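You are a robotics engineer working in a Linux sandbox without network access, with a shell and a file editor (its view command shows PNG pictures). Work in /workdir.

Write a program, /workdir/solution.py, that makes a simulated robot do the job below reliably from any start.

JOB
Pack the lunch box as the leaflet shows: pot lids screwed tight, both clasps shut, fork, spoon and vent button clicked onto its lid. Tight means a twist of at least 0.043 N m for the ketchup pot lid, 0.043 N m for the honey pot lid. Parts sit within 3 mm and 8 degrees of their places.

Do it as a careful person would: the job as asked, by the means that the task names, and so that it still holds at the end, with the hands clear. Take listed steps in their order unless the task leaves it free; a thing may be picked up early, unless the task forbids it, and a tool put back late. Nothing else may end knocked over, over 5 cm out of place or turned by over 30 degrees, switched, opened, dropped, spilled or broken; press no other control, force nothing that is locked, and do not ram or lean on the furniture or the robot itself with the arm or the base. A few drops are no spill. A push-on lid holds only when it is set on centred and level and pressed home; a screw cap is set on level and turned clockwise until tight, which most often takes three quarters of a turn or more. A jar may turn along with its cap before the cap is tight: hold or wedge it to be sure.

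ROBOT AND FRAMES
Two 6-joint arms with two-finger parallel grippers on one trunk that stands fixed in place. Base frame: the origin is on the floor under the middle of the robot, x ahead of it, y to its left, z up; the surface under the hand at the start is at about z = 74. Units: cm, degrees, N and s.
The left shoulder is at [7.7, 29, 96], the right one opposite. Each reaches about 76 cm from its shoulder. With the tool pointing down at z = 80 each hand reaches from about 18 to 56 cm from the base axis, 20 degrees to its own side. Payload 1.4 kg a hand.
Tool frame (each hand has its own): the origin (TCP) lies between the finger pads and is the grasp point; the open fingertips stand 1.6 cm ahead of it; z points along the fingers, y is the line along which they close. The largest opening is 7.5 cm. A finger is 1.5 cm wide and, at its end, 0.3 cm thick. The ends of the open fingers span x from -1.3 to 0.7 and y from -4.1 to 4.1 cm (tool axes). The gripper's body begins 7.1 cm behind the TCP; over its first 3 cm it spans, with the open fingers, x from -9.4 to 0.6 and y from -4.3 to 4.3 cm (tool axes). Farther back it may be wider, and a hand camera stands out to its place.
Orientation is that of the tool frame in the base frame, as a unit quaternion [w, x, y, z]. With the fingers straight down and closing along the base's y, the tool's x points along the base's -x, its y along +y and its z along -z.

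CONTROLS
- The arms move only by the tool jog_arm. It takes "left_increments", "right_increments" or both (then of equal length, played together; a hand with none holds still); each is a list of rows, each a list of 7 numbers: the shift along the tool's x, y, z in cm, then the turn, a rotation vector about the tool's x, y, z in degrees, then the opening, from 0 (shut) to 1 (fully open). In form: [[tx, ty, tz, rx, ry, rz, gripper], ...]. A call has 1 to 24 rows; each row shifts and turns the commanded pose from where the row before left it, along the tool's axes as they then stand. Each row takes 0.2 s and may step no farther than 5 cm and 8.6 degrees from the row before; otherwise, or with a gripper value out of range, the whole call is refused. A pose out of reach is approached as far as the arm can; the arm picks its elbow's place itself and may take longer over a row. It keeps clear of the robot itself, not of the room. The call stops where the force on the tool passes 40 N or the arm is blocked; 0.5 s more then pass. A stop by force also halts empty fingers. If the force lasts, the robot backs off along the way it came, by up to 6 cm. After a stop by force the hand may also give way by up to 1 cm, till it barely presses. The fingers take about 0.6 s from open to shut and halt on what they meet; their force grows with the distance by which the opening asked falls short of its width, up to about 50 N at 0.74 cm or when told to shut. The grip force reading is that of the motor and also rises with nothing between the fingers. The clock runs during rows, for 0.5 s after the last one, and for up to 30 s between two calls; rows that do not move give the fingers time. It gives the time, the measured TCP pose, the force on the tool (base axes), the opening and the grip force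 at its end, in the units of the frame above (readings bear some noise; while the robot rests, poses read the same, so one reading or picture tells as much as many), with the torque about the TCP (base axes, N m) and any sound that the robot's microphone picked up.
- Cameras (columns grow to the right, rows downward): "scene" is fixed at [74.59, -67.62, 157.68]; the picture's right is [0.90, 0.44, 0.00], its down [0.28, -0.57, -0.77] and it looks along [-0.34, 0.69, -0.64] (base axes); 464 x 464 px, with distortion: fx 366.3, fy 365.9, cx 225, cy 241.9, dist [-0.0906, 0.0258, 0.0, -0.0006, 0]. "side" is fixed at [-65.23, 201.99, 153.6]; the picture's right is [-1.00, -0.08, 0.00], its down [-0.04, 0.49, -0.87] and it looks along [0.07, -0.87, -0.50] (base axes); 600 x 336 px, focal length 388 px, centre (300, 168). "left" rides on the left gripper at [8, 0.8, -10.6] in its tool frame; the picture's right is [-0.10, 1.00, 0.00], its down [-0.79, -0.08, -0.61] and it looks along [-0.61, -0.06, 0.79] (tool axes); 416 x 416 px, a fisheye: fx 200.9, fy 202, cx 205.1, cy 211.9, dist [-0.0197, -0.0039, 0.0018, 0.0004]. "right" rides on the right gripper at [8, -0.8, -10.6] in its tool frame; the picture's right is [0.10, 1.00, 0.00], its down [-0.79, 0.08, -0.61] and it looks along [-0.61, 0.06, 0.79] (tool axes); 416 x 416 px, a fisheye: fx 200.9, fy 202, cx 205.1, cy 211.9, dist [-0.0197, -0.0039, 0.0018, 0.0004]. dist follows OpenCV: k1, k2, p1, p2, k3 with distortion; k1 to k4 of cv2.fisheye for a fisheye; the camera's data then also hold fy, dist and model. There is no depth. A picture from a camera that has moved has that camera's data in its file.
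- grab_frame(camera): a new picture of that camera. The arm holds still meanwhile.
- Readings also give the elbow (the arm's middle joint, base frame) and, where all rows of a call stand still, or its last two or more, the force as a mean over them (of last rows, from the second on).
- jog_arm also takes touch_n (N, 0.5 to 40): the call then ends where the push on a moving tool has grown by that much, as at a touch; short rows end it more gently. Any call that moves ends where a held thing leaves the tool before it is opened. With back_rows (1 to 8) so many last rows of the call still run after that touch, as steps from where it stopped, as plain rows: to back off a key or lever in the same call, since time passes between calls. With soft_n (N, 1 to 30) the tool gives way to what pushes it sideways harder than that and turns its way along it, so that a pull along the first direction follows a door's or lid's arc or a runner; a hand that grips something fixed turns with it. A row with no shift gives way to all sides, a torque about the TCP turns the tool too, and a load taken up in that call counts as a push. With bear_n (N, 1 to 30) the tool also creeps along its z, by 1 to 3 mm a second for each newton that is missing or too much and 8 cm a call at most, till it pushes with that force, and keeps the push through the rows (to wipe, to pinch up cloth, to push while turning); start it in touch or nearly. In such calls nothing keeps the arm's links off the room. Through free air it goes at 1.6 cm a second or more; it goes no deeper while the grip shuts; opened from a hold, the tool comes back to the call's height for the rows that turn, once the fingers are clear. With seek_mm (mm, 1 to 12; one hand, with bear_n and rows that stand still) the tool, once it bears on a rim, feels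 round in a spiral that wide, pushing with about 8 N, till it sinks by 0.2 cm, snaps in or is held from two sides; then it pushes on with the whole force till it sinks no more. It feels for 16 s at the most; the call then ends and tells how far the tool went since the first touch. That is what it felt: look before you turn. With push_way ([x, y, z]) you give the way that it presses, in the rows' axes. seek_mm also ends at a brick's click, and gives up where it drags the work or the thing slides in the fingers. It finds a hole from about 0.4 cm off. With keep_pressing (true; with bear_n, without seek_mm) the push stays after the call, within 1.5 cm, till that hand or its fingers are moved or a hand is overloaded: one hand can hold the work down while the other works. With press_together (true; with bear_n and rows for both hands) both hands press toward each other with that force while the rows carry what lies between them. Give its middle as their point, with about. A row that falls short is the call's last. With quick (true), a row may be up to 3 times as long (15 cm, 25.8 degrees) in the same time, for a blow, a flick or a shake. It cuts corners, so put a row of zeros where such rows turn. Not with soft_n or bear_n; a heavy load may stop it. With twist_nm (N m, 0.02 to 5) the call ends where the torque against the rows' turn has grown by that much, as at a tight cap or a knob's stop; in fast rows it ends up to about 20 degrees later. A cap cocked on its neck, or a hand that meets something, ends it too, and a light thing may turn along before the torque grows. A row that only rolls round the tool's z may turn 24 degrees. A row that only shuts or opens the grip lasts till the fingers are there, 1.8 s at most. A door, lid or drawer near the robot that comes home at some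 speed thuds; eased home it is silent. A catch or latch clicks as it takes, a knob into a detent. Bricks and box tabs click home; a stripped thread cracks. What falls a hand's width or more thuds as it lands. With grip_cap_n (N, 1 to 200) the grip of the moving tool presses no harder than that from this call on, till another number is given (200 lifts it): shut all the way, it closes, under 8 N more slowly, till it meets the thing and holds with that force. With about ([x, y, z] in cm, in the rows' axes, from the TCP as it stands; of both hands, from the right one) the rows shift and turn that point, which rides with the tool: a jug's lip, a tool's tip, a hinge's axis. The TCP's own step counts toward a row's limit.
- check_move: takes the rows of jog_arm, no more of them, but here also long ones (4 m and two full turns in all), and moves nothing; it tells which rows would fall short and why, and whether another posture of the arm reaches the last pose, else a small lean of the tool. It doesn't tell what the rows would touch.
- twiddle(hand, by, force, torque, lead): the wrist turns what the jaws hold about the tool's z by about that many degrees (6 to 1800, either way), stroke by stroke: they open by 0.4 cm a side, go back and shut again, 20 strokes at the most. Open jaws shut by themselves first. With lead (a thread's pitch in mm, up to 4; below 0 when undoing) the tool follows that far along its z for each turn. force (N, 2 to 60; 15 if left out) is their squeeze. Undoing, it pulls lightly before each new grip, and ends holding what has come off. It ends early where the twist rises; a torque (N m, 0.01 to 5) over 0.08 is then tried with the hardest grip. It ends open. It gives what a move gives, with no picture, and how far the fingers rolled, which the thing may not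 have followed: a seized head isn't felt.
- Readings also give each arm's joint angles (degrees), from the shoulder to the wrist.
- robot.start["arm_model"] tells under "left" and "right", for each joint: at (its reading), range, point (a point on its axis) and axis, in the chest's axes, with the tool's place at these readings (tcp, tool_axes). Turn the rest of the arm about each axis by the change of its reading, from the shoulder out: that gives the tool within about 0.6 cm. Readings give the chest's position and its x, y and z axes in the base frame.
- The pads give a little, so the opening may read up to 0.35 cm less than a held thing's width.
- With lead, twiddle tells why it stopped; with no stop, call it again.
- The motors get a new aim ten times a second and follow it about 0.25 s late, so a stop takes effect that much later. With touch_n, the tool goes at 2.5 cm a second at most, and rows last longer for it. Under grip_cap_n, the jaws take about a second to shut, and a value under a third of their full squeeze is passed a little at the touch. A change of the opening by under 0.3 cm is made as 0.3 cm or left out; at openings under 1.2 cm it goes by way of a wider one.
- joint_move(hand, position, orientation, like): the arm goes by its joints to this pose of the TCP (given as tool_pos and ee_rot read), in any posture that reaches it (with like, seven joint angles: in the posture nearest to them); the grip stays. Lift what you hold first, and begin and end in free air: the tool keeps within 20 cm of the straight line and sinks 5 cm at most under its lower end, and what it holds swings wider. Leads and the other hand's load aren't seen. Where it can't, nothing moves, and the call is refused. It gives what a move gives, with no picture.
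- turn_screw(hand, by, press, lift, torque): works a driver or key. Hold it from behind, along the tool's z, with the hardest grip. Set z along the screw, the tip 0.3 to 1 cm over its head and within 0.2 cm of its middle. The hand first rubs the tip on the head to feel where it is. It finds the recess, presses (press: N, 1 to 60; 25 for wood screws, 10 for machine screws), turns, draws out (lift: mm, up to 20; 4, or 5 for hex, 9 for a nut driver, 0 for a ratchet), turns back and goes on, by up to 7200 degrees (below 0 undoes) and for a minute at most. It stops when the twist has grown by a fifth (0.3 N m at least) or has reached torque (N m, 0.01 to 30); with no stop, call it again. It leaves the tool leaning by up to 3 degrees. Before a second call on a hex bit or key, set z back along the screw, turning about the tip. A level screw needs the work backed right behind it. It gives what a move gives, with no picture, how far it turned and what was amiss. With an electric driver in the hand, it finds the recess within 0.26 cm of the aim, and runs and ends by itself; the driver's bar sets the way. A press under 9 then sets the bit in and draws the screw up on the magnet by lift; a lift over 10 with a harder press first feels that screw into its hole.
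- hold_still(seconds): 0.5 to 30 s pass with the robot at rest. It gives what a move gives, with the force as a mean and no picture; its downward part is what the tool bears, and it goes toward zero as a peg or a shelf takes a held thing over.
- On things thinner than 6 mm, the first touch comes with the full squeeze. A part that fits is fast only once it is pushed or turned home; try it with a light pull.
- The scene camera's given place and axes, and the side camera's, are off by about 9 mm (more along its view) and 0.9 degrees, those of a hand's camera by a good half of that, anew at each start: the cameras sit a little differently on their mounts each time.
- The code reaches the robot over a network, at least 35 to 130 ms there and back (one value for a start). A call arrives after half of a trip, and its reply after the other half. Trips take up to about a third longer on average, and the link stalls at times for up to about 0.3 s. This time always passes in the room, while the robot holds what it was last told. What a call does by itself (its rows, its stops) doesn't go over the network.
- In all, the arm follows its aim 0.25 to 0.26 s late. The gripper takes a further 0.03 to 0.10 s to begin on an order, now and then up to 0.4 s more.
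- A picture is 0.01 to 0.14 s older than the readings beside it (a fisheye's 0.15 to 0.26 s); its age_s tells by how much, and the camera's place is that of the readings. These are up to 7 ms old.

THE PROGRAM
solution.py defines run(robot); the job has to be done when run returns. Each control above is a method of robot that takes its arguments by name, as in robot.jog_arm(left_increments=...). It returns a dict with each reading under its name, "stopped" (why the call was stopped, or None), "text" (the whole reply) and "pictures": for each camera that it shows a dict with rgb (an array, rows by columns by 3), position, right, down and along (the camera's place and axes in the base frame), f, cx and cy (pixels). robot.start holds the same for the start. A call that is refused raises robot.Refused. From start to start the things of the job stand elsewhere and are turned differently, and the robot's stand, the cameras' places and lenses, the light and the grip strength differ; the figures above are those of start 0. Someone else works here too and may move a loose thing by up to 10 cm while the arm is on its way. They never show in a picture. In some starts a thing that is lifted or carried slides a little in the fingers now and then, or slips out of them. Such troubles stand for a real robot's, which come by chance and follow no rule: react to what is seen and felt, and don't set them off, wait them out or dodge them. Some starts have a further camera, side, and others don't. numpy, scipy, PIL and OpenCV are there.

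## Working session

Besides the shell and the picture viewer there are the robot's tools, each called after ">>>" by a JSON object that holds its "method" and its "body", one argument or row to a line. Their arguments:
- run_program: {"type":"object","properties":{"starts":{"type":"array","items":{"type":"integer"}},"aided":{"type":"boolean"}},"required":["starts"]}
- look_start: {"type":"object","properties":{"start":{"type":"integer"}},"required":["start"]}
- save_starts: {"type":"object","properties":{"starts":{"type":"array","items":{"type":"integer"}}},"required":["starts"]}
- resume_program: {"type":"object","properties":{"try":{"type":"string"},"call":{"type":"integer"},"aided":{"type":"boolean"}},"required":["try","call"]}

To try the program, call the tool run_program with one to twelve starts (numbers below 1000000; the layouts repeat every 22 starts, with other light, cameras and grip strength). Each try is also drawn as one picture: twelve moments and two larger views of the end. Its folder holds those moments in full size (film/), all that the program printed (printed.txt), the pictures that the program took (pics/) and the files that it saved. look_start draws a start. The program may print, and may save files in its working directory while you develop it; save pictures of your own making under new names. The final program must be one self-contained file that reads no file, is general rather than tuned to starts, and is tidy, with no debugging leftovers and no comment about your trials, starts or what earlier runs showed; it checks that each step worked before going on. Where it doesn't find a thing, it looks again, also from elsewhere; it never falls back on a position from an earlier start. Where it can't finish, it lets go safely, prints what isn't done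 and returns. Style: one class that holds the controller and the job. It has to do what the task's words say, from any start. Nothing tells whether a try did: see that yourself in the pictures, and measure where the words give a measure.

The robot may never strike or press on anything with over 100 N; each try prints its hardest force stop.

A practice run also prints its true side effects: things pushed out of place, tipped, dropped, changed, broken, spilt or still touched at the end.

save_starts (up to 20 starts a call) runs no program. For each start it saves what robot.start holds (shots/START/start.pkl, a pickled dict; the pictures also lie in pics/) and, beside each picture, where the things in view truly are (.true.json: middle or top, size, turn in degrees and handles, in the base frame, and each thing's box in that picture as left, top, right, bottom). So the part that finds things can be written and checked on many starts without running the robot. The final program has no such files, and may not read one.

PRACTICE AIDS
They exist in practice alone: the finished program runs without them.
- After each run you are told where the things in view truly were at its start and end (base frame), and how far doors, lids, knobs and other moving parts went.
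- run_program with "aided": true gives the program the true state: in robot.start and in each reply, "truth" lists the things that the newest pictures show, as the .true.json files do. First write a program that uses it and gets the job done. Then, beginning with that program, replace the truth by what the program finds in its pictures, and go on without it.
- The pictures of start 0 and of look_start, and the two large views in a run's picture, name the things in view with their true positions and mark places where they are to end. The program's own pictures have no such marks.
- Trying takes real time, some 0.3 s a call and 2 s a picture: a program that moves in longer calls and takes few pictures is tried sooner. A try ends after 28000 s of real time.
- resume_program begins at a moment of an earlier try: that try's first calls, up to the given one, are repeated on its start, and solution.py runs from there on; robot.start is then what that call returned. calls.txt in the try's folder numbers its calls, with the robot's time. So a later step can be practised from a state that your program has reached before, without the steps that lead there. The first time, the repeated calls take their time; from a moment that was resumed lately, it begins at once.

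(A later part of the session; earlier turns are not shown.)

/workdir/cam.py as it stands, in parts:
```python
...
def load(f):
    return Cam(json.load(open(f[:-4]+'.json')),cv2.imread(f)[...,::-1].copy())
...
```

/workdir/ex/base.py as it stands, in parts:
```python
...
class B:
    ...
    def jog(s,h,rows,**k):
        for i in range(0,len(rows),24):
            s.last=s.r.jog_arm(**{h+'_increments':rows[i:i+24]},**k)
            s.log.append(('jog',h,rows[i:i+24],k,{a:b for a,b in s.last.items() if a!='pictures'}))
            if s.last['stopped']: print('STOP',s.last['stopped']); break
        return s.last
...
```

```bash
cd /workdir; cat > show.py <<'E'
import sys,pickle,cv2,numpy as np
def pics(run):
    L=pickle.load(open(f'{run}/log.pkl','rb'))
    return [(e[1],e[2]['pictures'][e[1]],e[3]) for e in L if e[0]=='pic']
def sheet(ims,cols,out):
    while len(ims)%cols: ims.append(ims[0]*0)
    cv2.imwrite(out,np.vstack([np.hstack(ims[i:i+cols]) for i in range(0,len(ims),cols)]))
if __name__=='__main__':
    P=pics(sys.argv[1]); sc=float(sys.argv[2]); cols=int(sys.argv[3]); y0=int(sys.argv[4]); ims=[]
    for i in map(int,sys.argv[5:]):
        im=np.ascontiguousarray(P[i][1]['rgb'][::-1,::-1,::-1][y0:])
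        im=cv2.resize(im,None,fx=sc,fy=sc,interpolation=cv2.INTER_CUBIC); cv2.putText(im,str(i),(5,im.shape[0]-10),0,1,(255,255,255),2); ims.append(im)
    sheet(ims,cols,'v/a.png')
E
python3 show.py runs/007_start0 2.2 2 130 0 1 3 4 6 7
```

```text
(no output)
```

View /workdir/v/a.png

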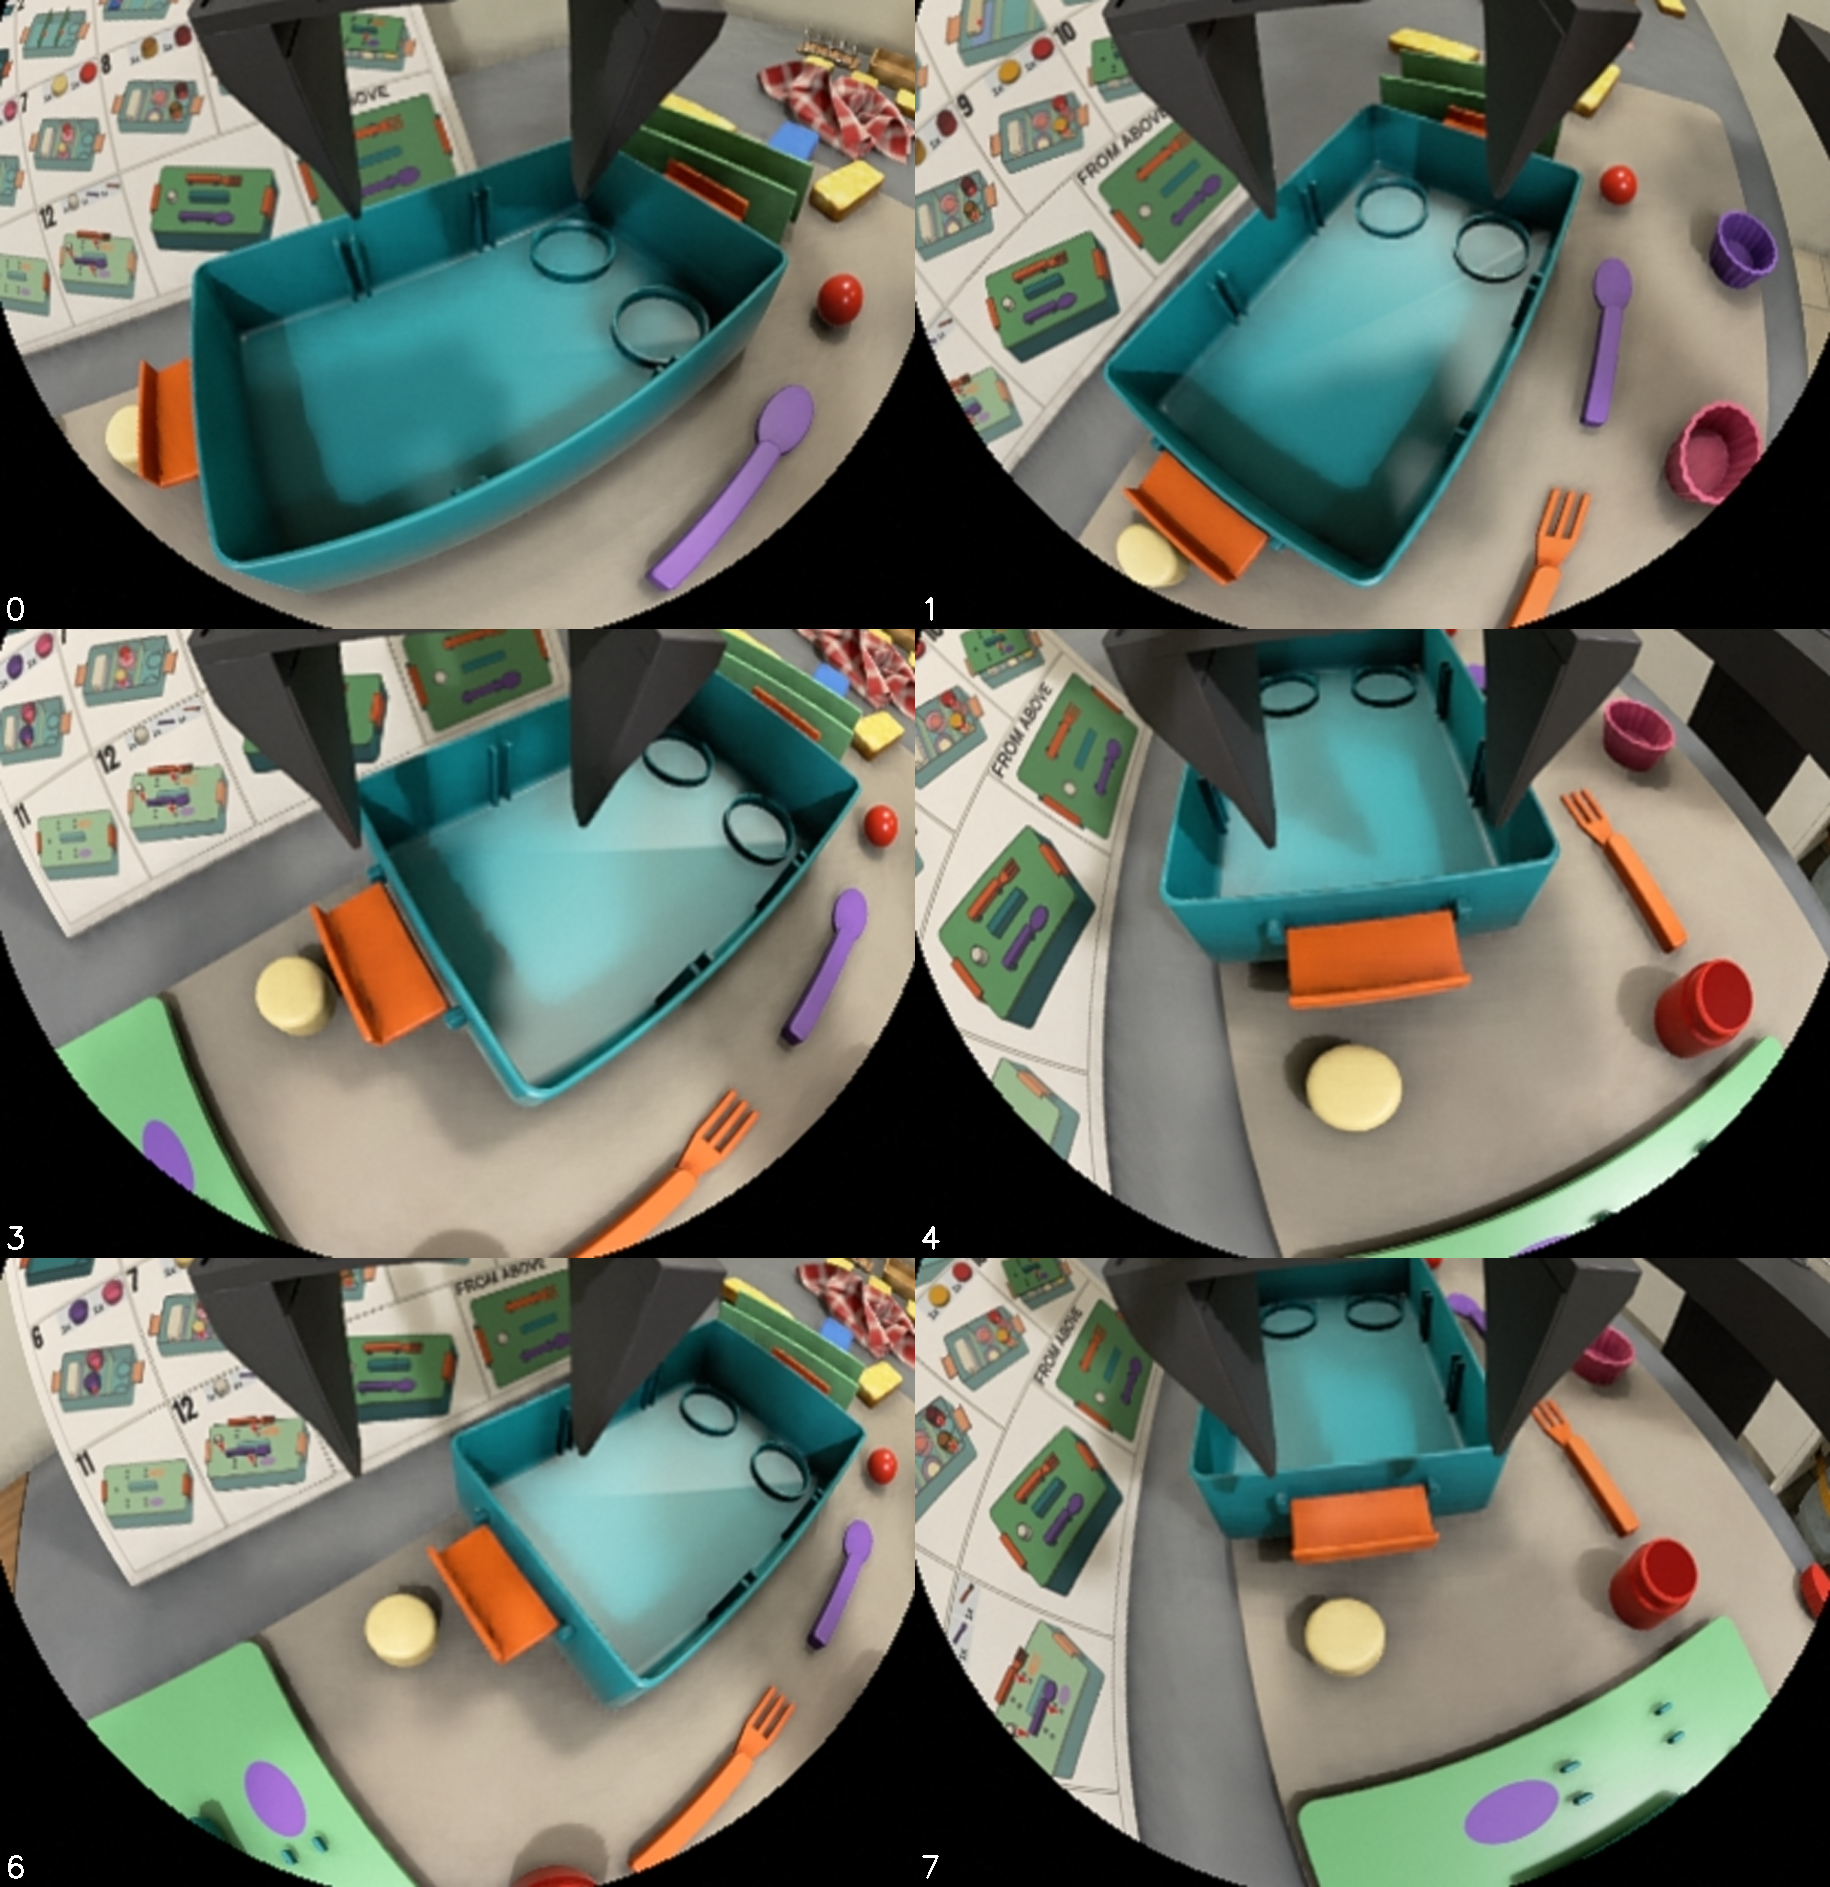

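```bash
cd /workdir; python3 show.py runs/007_start0 2.0 2 150 10 13 15 17 23 26; cp v/a.png v/b.png;  python3 show.py runs/007_start0 2.0 2 150 28 29 31 33 36 39; cp v/a.png v/c.png; python3 show.py runs/007_start0 1.5 3 0 41 42 43 44 45 46
```

```text
(no output)
```

View /workdir/v/b.png

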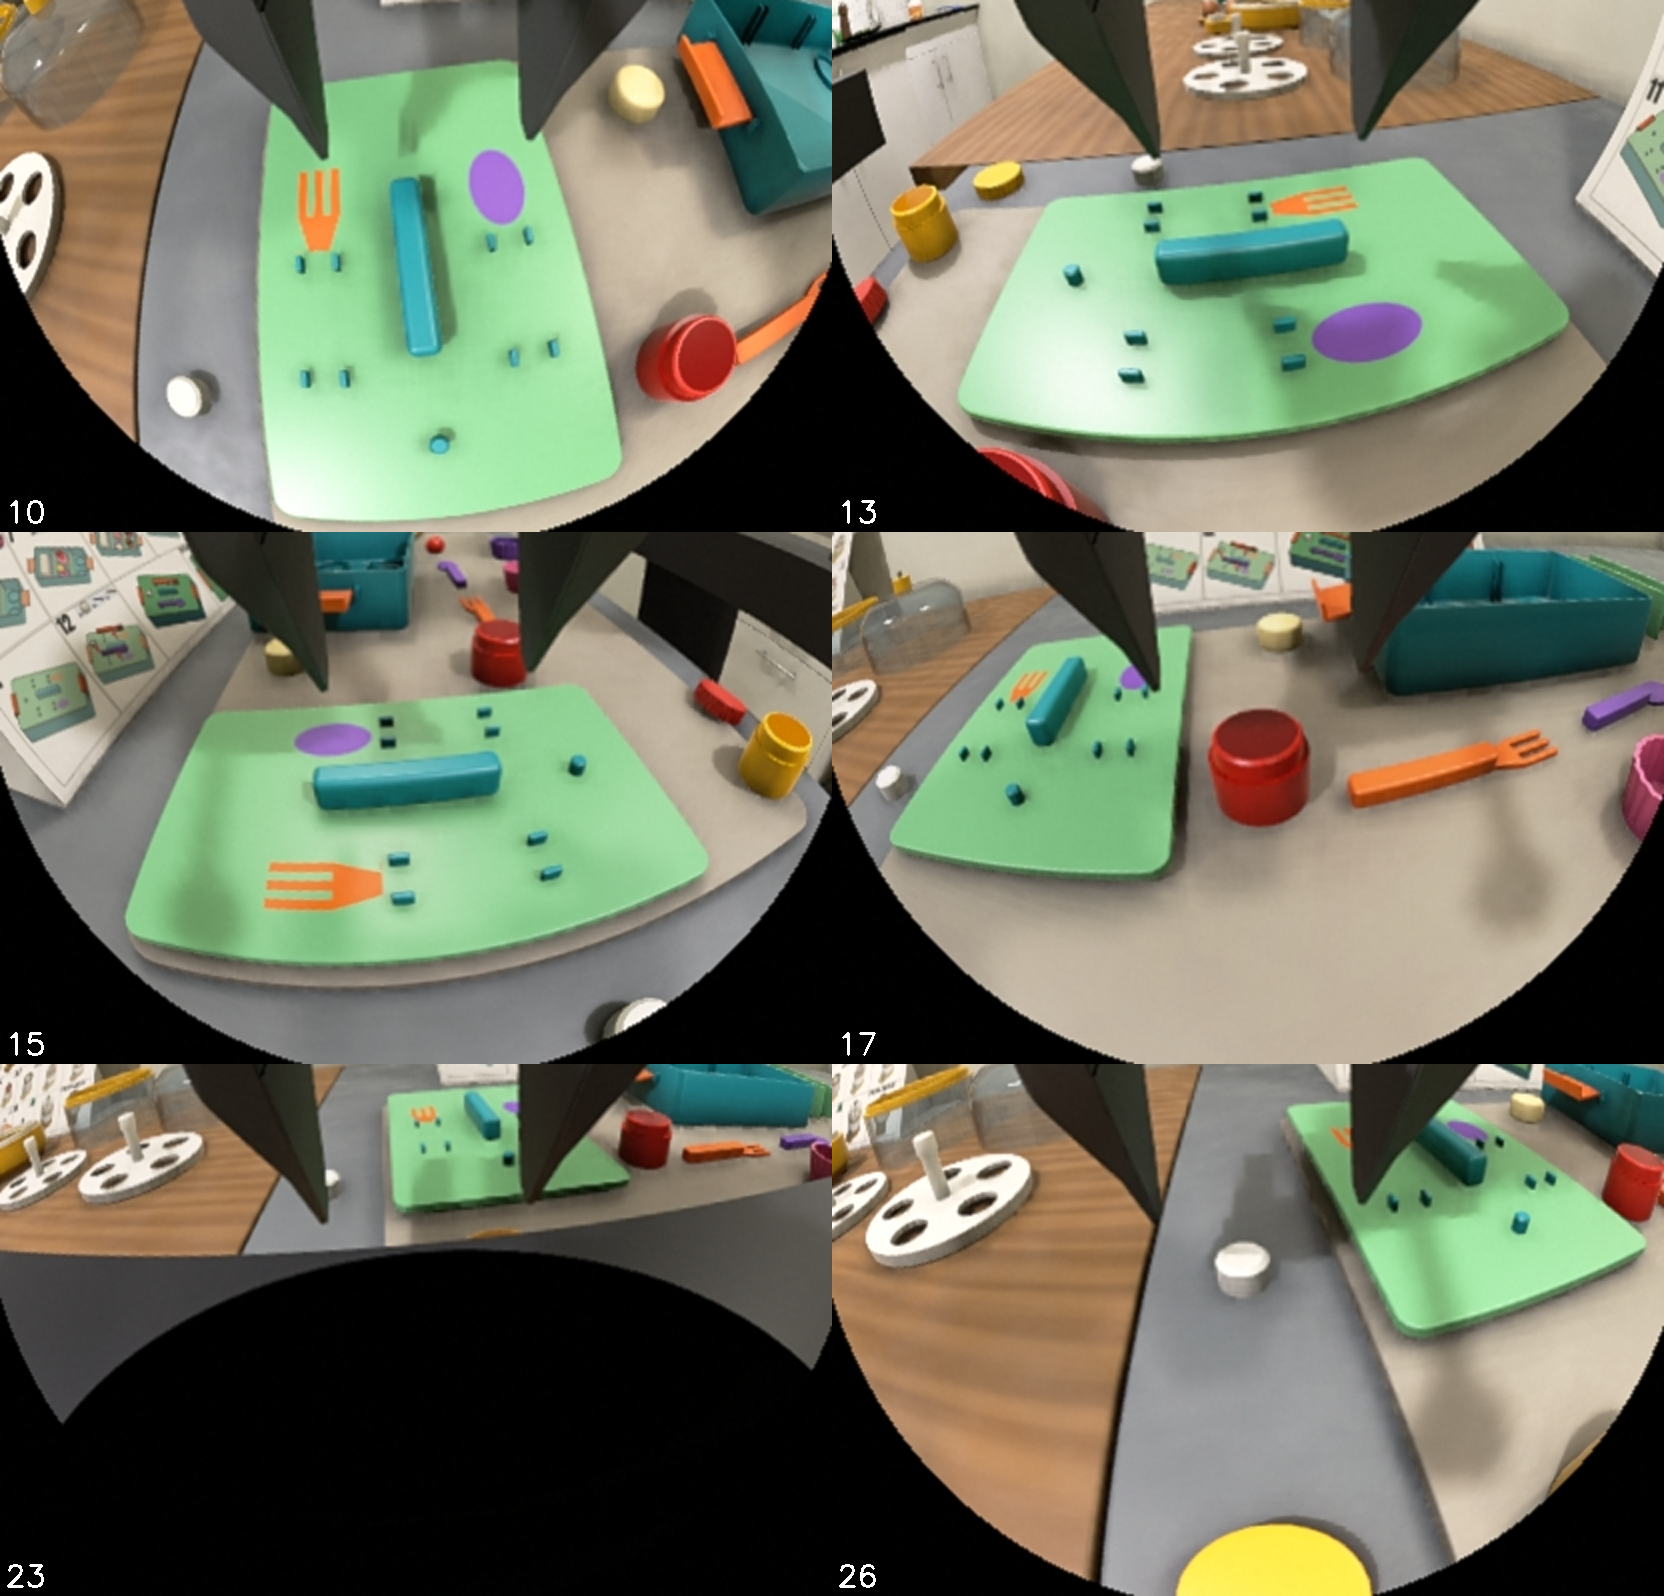

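View /workdir/v/c.png

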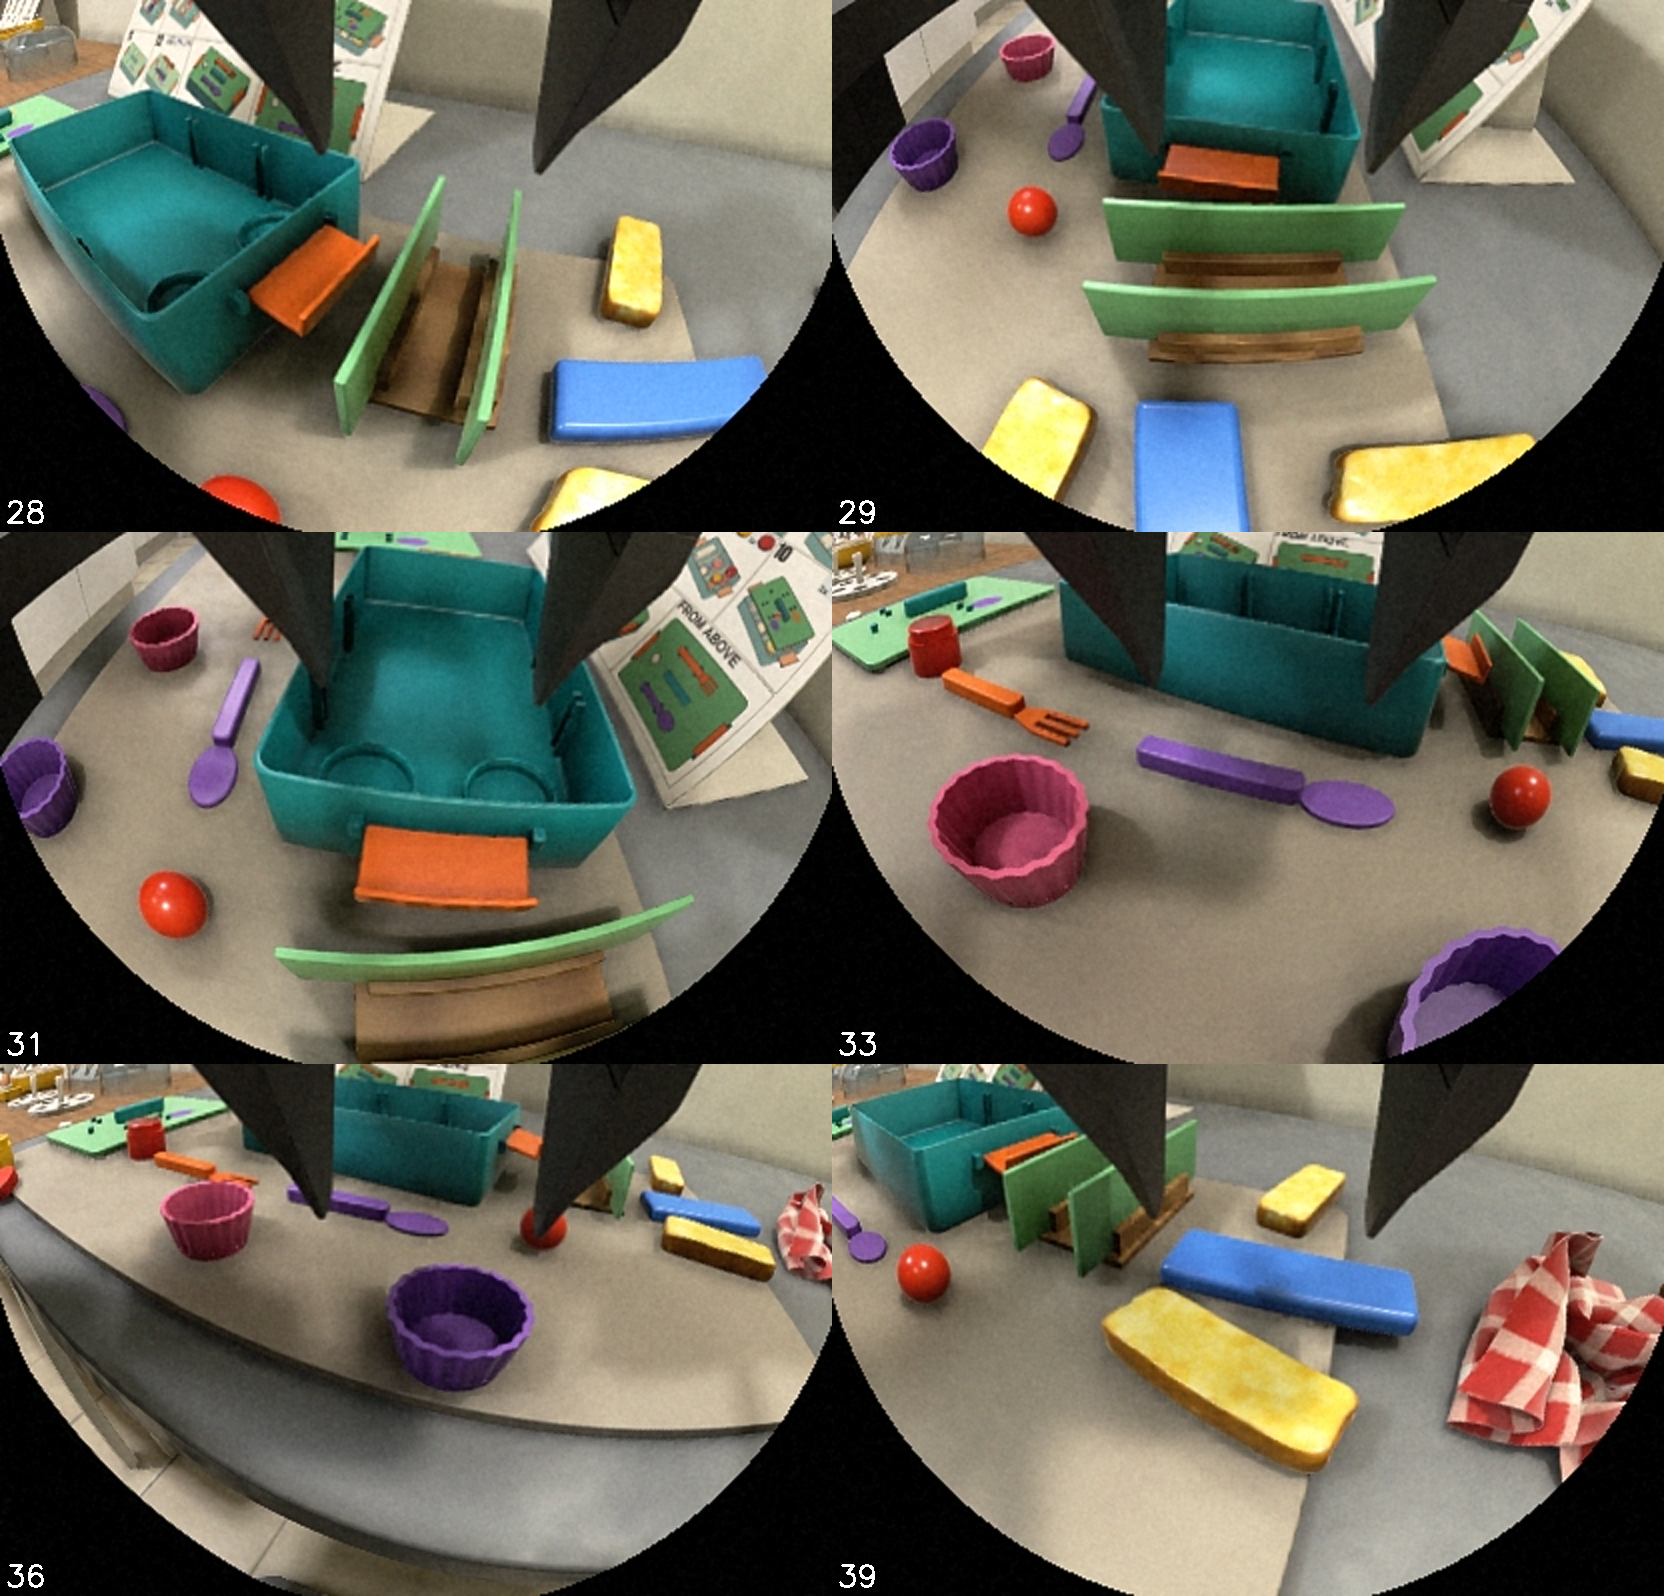

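View /workdir/v/a.png

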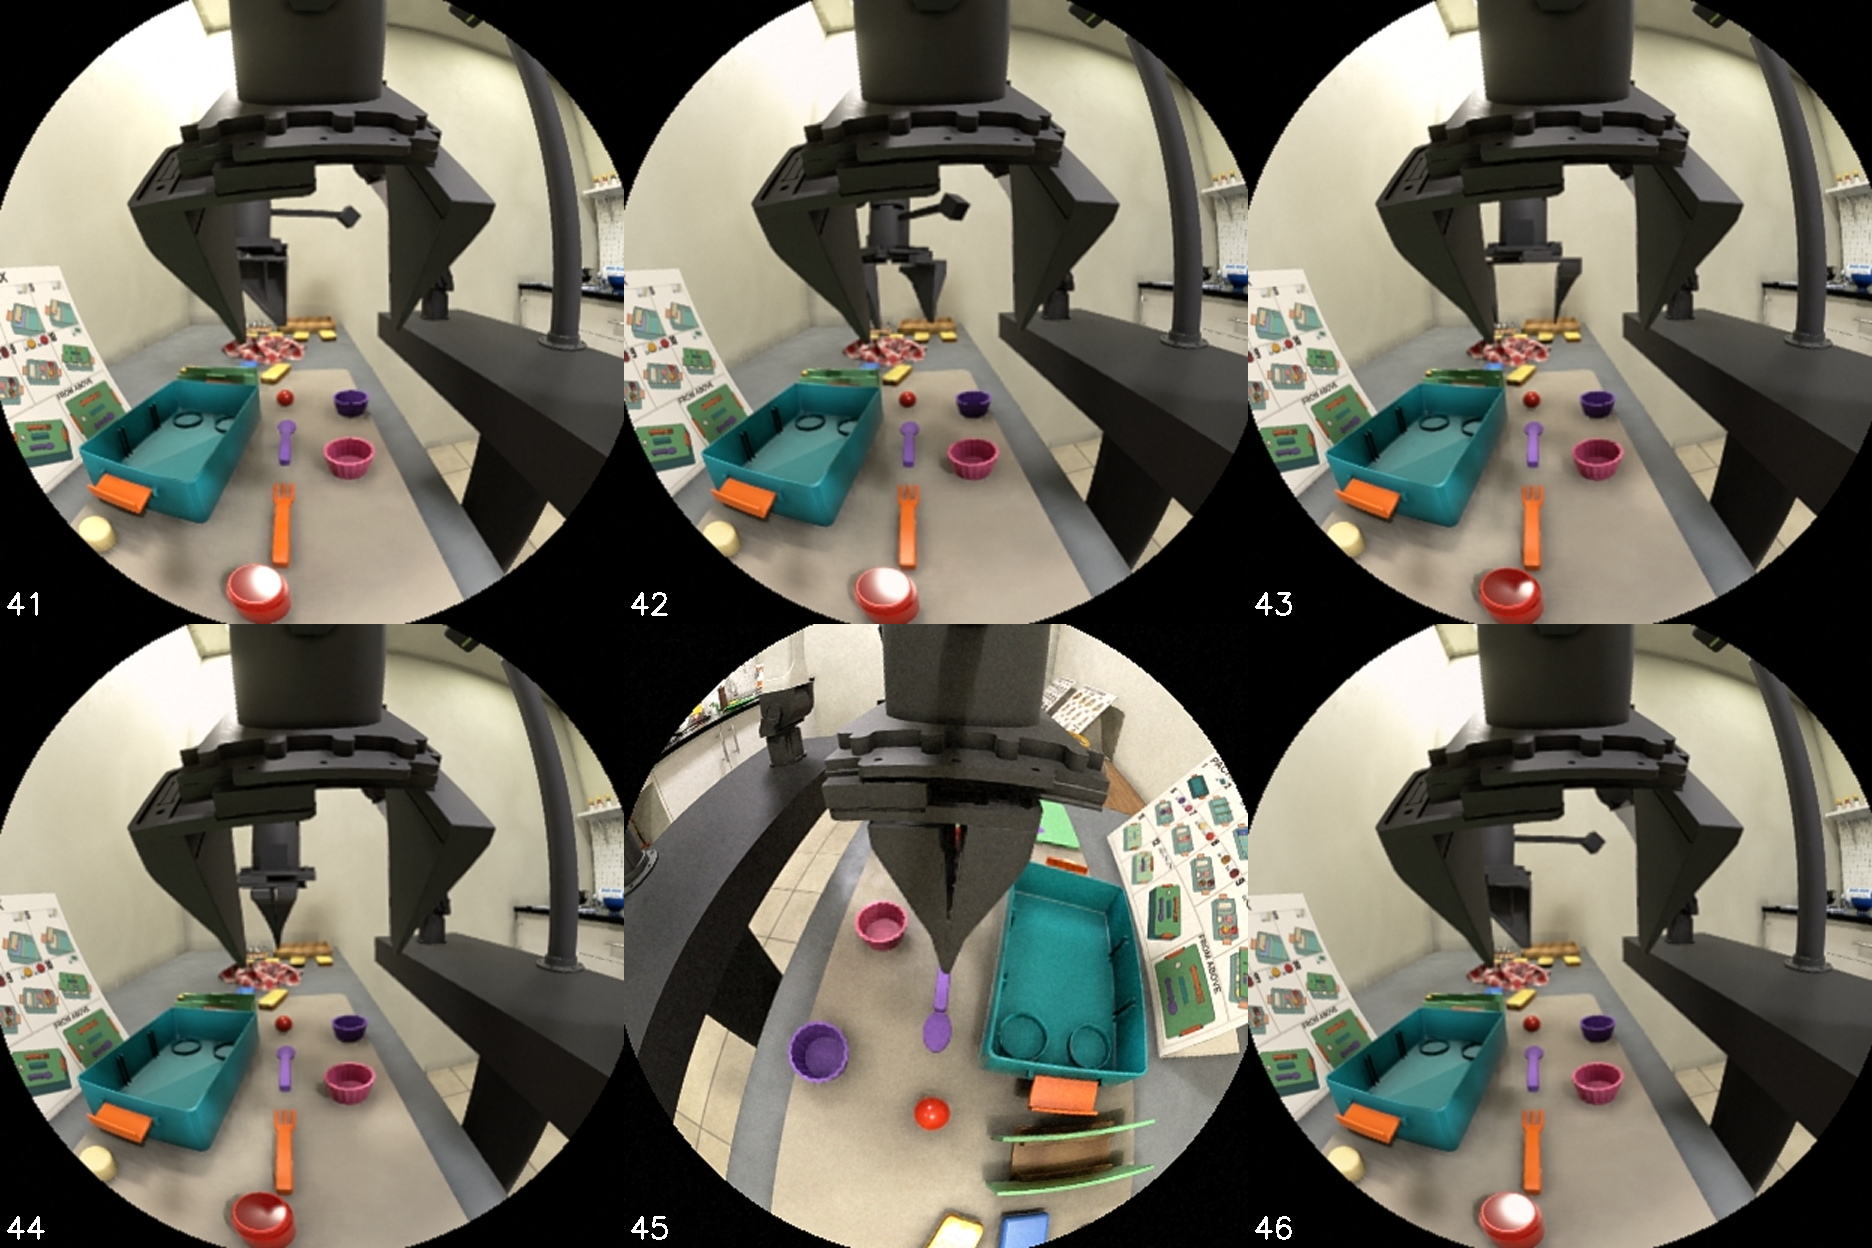

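```bash
cd /workdir
python3 -c "
import cv2,numpy as np
ims=[]
for s in list(range(0,15)):
    for c in ('left','right'):
        ims.append(cv2.imread(f'shots/{s}/pics/000_{c}.png')[::-1,::-1][140:400])
from show import sheet
sheet(ims[:28],4,'v/a.png')
"
```

```text
(no output)
```

View /workdir/v/a.png

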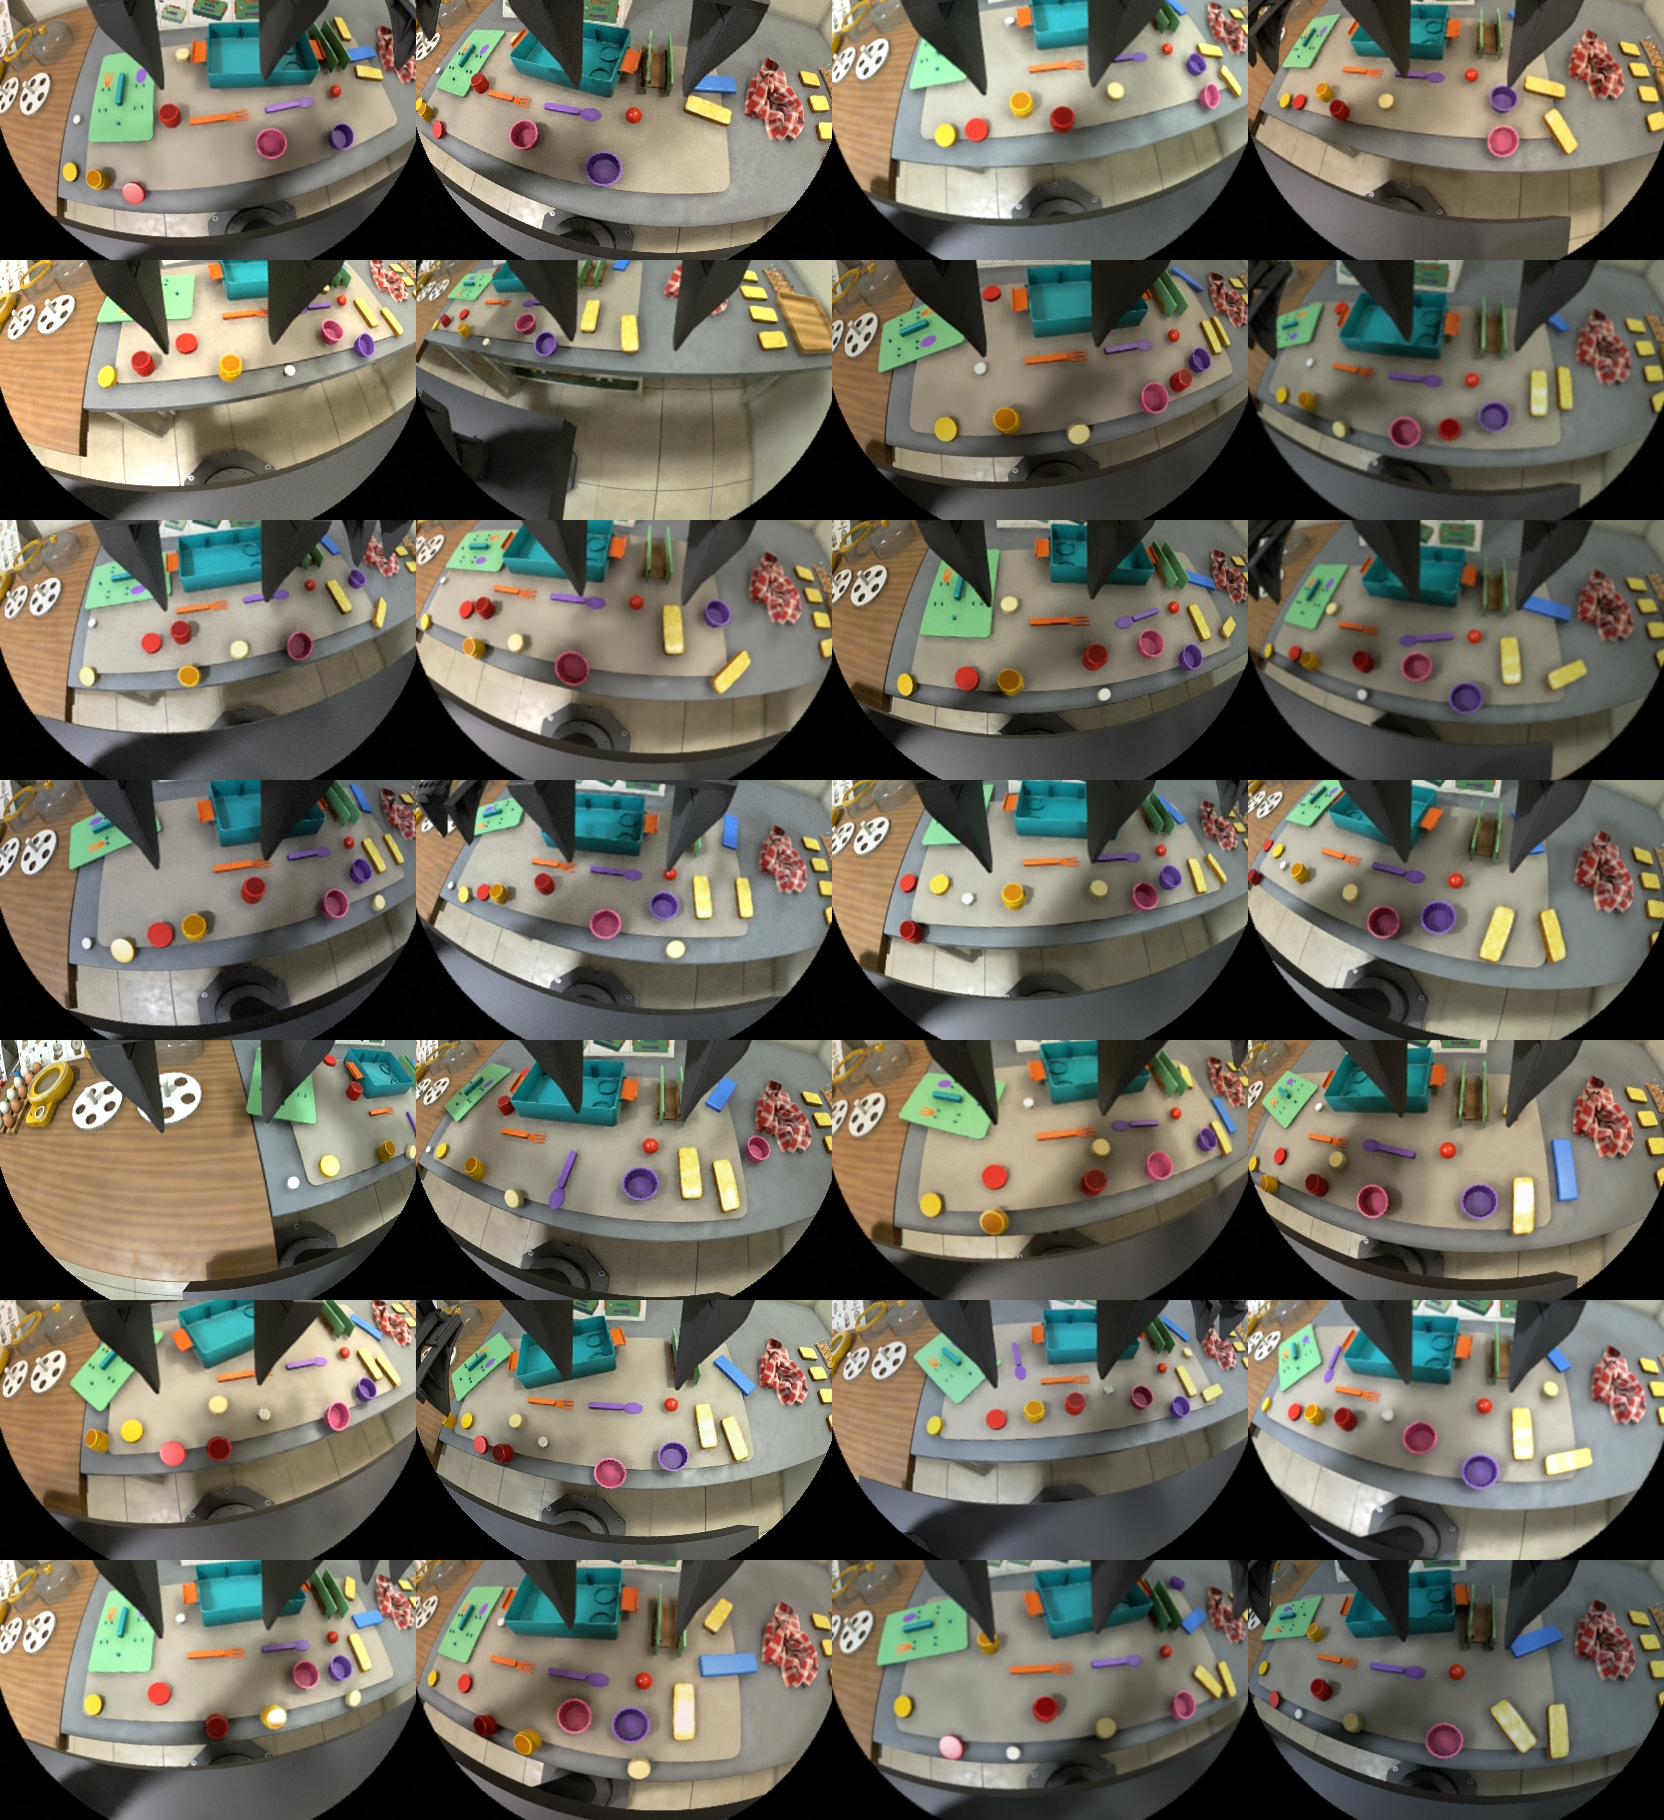

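```bash
cd /workdir; cat > t_col.py <<'E'
import json,pickle,cv2,numpy as np,collections
D=collections.defaultdict(list)
for s in list(range(26))+[44,45]:
    for c in ('left','right'):
        im=cv2.imread(f'shots/{s}/pics/000_{c}.png'); hsv=cv2.cvtColor(im.astype(np.float32)/255,cv2.COLOR_BGR2HSV)
        for t in json.load(open(f'shots/{s}/pics/000_{c}.true.json'))['things']:
            if 'box' not in t: continue
            l,u,r,b=t['box']
            if min(r-l,b-u)<14 or l<5 or r>410 or u<5: continue
            w=hsv[u:b,l:r].reshape(-1,3); m=(w[:,1]>0.33)&(w[:,2]>0.2)
            if m.mean()<0.3: continue
            w=w[m]; h=(w[:,0]+60)%360-60
            D[t['name']].append([np.median(h),np.percentile(h,15),np.percentile(h,85),np.median(w[:,1]),np.median(w[:,2])])
np.set_printoptions(precision=2,suppress=True,linewidth=200)
for k,v in D.items(): v=np.array(v); print(k,len(v),np.percentile(v,5,axis=0),np.median(v,0),np.percentile(v,95,axis=0))
E
python3 t_col.py; python3 -c "
from show import *
P=pics('runs/007_start0')
a=P[0][1]['rgb'][::-1,::-1,::-1][200:260,200:280]; b=P[31][1]['rgb'][::-1,::-1,::-1][230:290,270:350]; c=P[10][1]['rgb'][::-1,::-1,::-1][250:310,130:210]
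ims=[cv2.resize(np.ascontiguousarray(x),None,fx=7,fy=7,interpolation=cv2.INTER_NEAREST) for x in (a,b,c)]
ims+=[cv2.cvtColor(np.clip((cv2.cvtColor(x,cv2.COLOR_BGR2YCrCb)[...,1].astype(int)-128)*2+128,0,255).astype(np.uint8),cv2.COLOR_GRAY2BGR) for x in ims]
sheet(ims,3,'v/a.png')"
```

```text
lunch box 55 [177.58 166.73 180.29   0.67   0.33] [182.14 177.78 184.16   0.72   0.44] [187.17 184.72 188.54   0.8    0.57]
divider 52 [ 76.44  22.79 102.98   0.38   0.27] [111.51  98.09 121.47   0.43   0.33] [132.62 126.08 215.26   0.54   0.45]
ice pack 44 [200.48  47.46 213.09   0.46   0.49] [215.61 212.41 216.53   0.58   0.73] [217.79 216.6  218.67   0.66   0.95]
egg bread finger 86 [43.64 34.26 49.99  0.43  0.52] [52.36 38.35 56.18  0.51  0.85] [ 57.84  49.66 190.8    0.58   0.99]
pink snack cup 54 [-21.39 -23.99 -18.14   0.48   0.37] [-15.21 -17.57 -12.35   0.55   0.51] [ -9.78 -11.99   0.38   0.62   0.78]
purple snack cup 51 [259.04 255.39 261.23   0.39   0.32] [265.07 262.86 267.93   0.5    0.44] [274.92 271.25 278.86   0.59   0.57]
round cheese 28 [42.07 36.71 43.54  0.35  0.43] [47.19 44.85 48.37  0.39  0.69] [51.02 49.14 56.68  0.47  0.98]
ketchup pot 51 [3.01 0.69 5.3  0.64 0.3 ] [4.75 3.1  9.13 0.8  0.49] [ 6.81  5.16 16.88  0.88  0.67]
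honey pot 54 [36.91 32.17 40.    0.76  0.43] [41.08 36.22 43.92  0.86  0.66] [43.37 39.08 46.37  0.92  0.85]
ketchup pot lid 46 [ 0.   -1.15  2.42  0.46  0.55] [5.01 4.26 7.86 0.75 0.85] [ 8.09  6.71 33.21  0.83  0.98]
honey pot lid 39 [43.49 33.78 46.68  0.58  0.65] [50.24 44.28 51.39  0.74  0.92] [57.66 50.35 58.64  0.85  1.  ]
lunch fork 34 [20.64 17.95 22.48  0.59  0.53] [22.14 20.17 24.19  0.65  0.74] [23.63 21.35 26.66  0.71  0.87]
cherry tomato 24 [ 8.43  6.7  11.17  0.71  0.49] [ 9.56  7.88 13.76  0.76  0.69] [10.28  8.9  17.96  0.81  0.86]
lunch box lid 37 [ 83.22  27.82 123.48   0.35   0.56] [127.32  33.13 135.54   0.38   0.73] [139.18 135.38 177.26   0.47   0.87]
```

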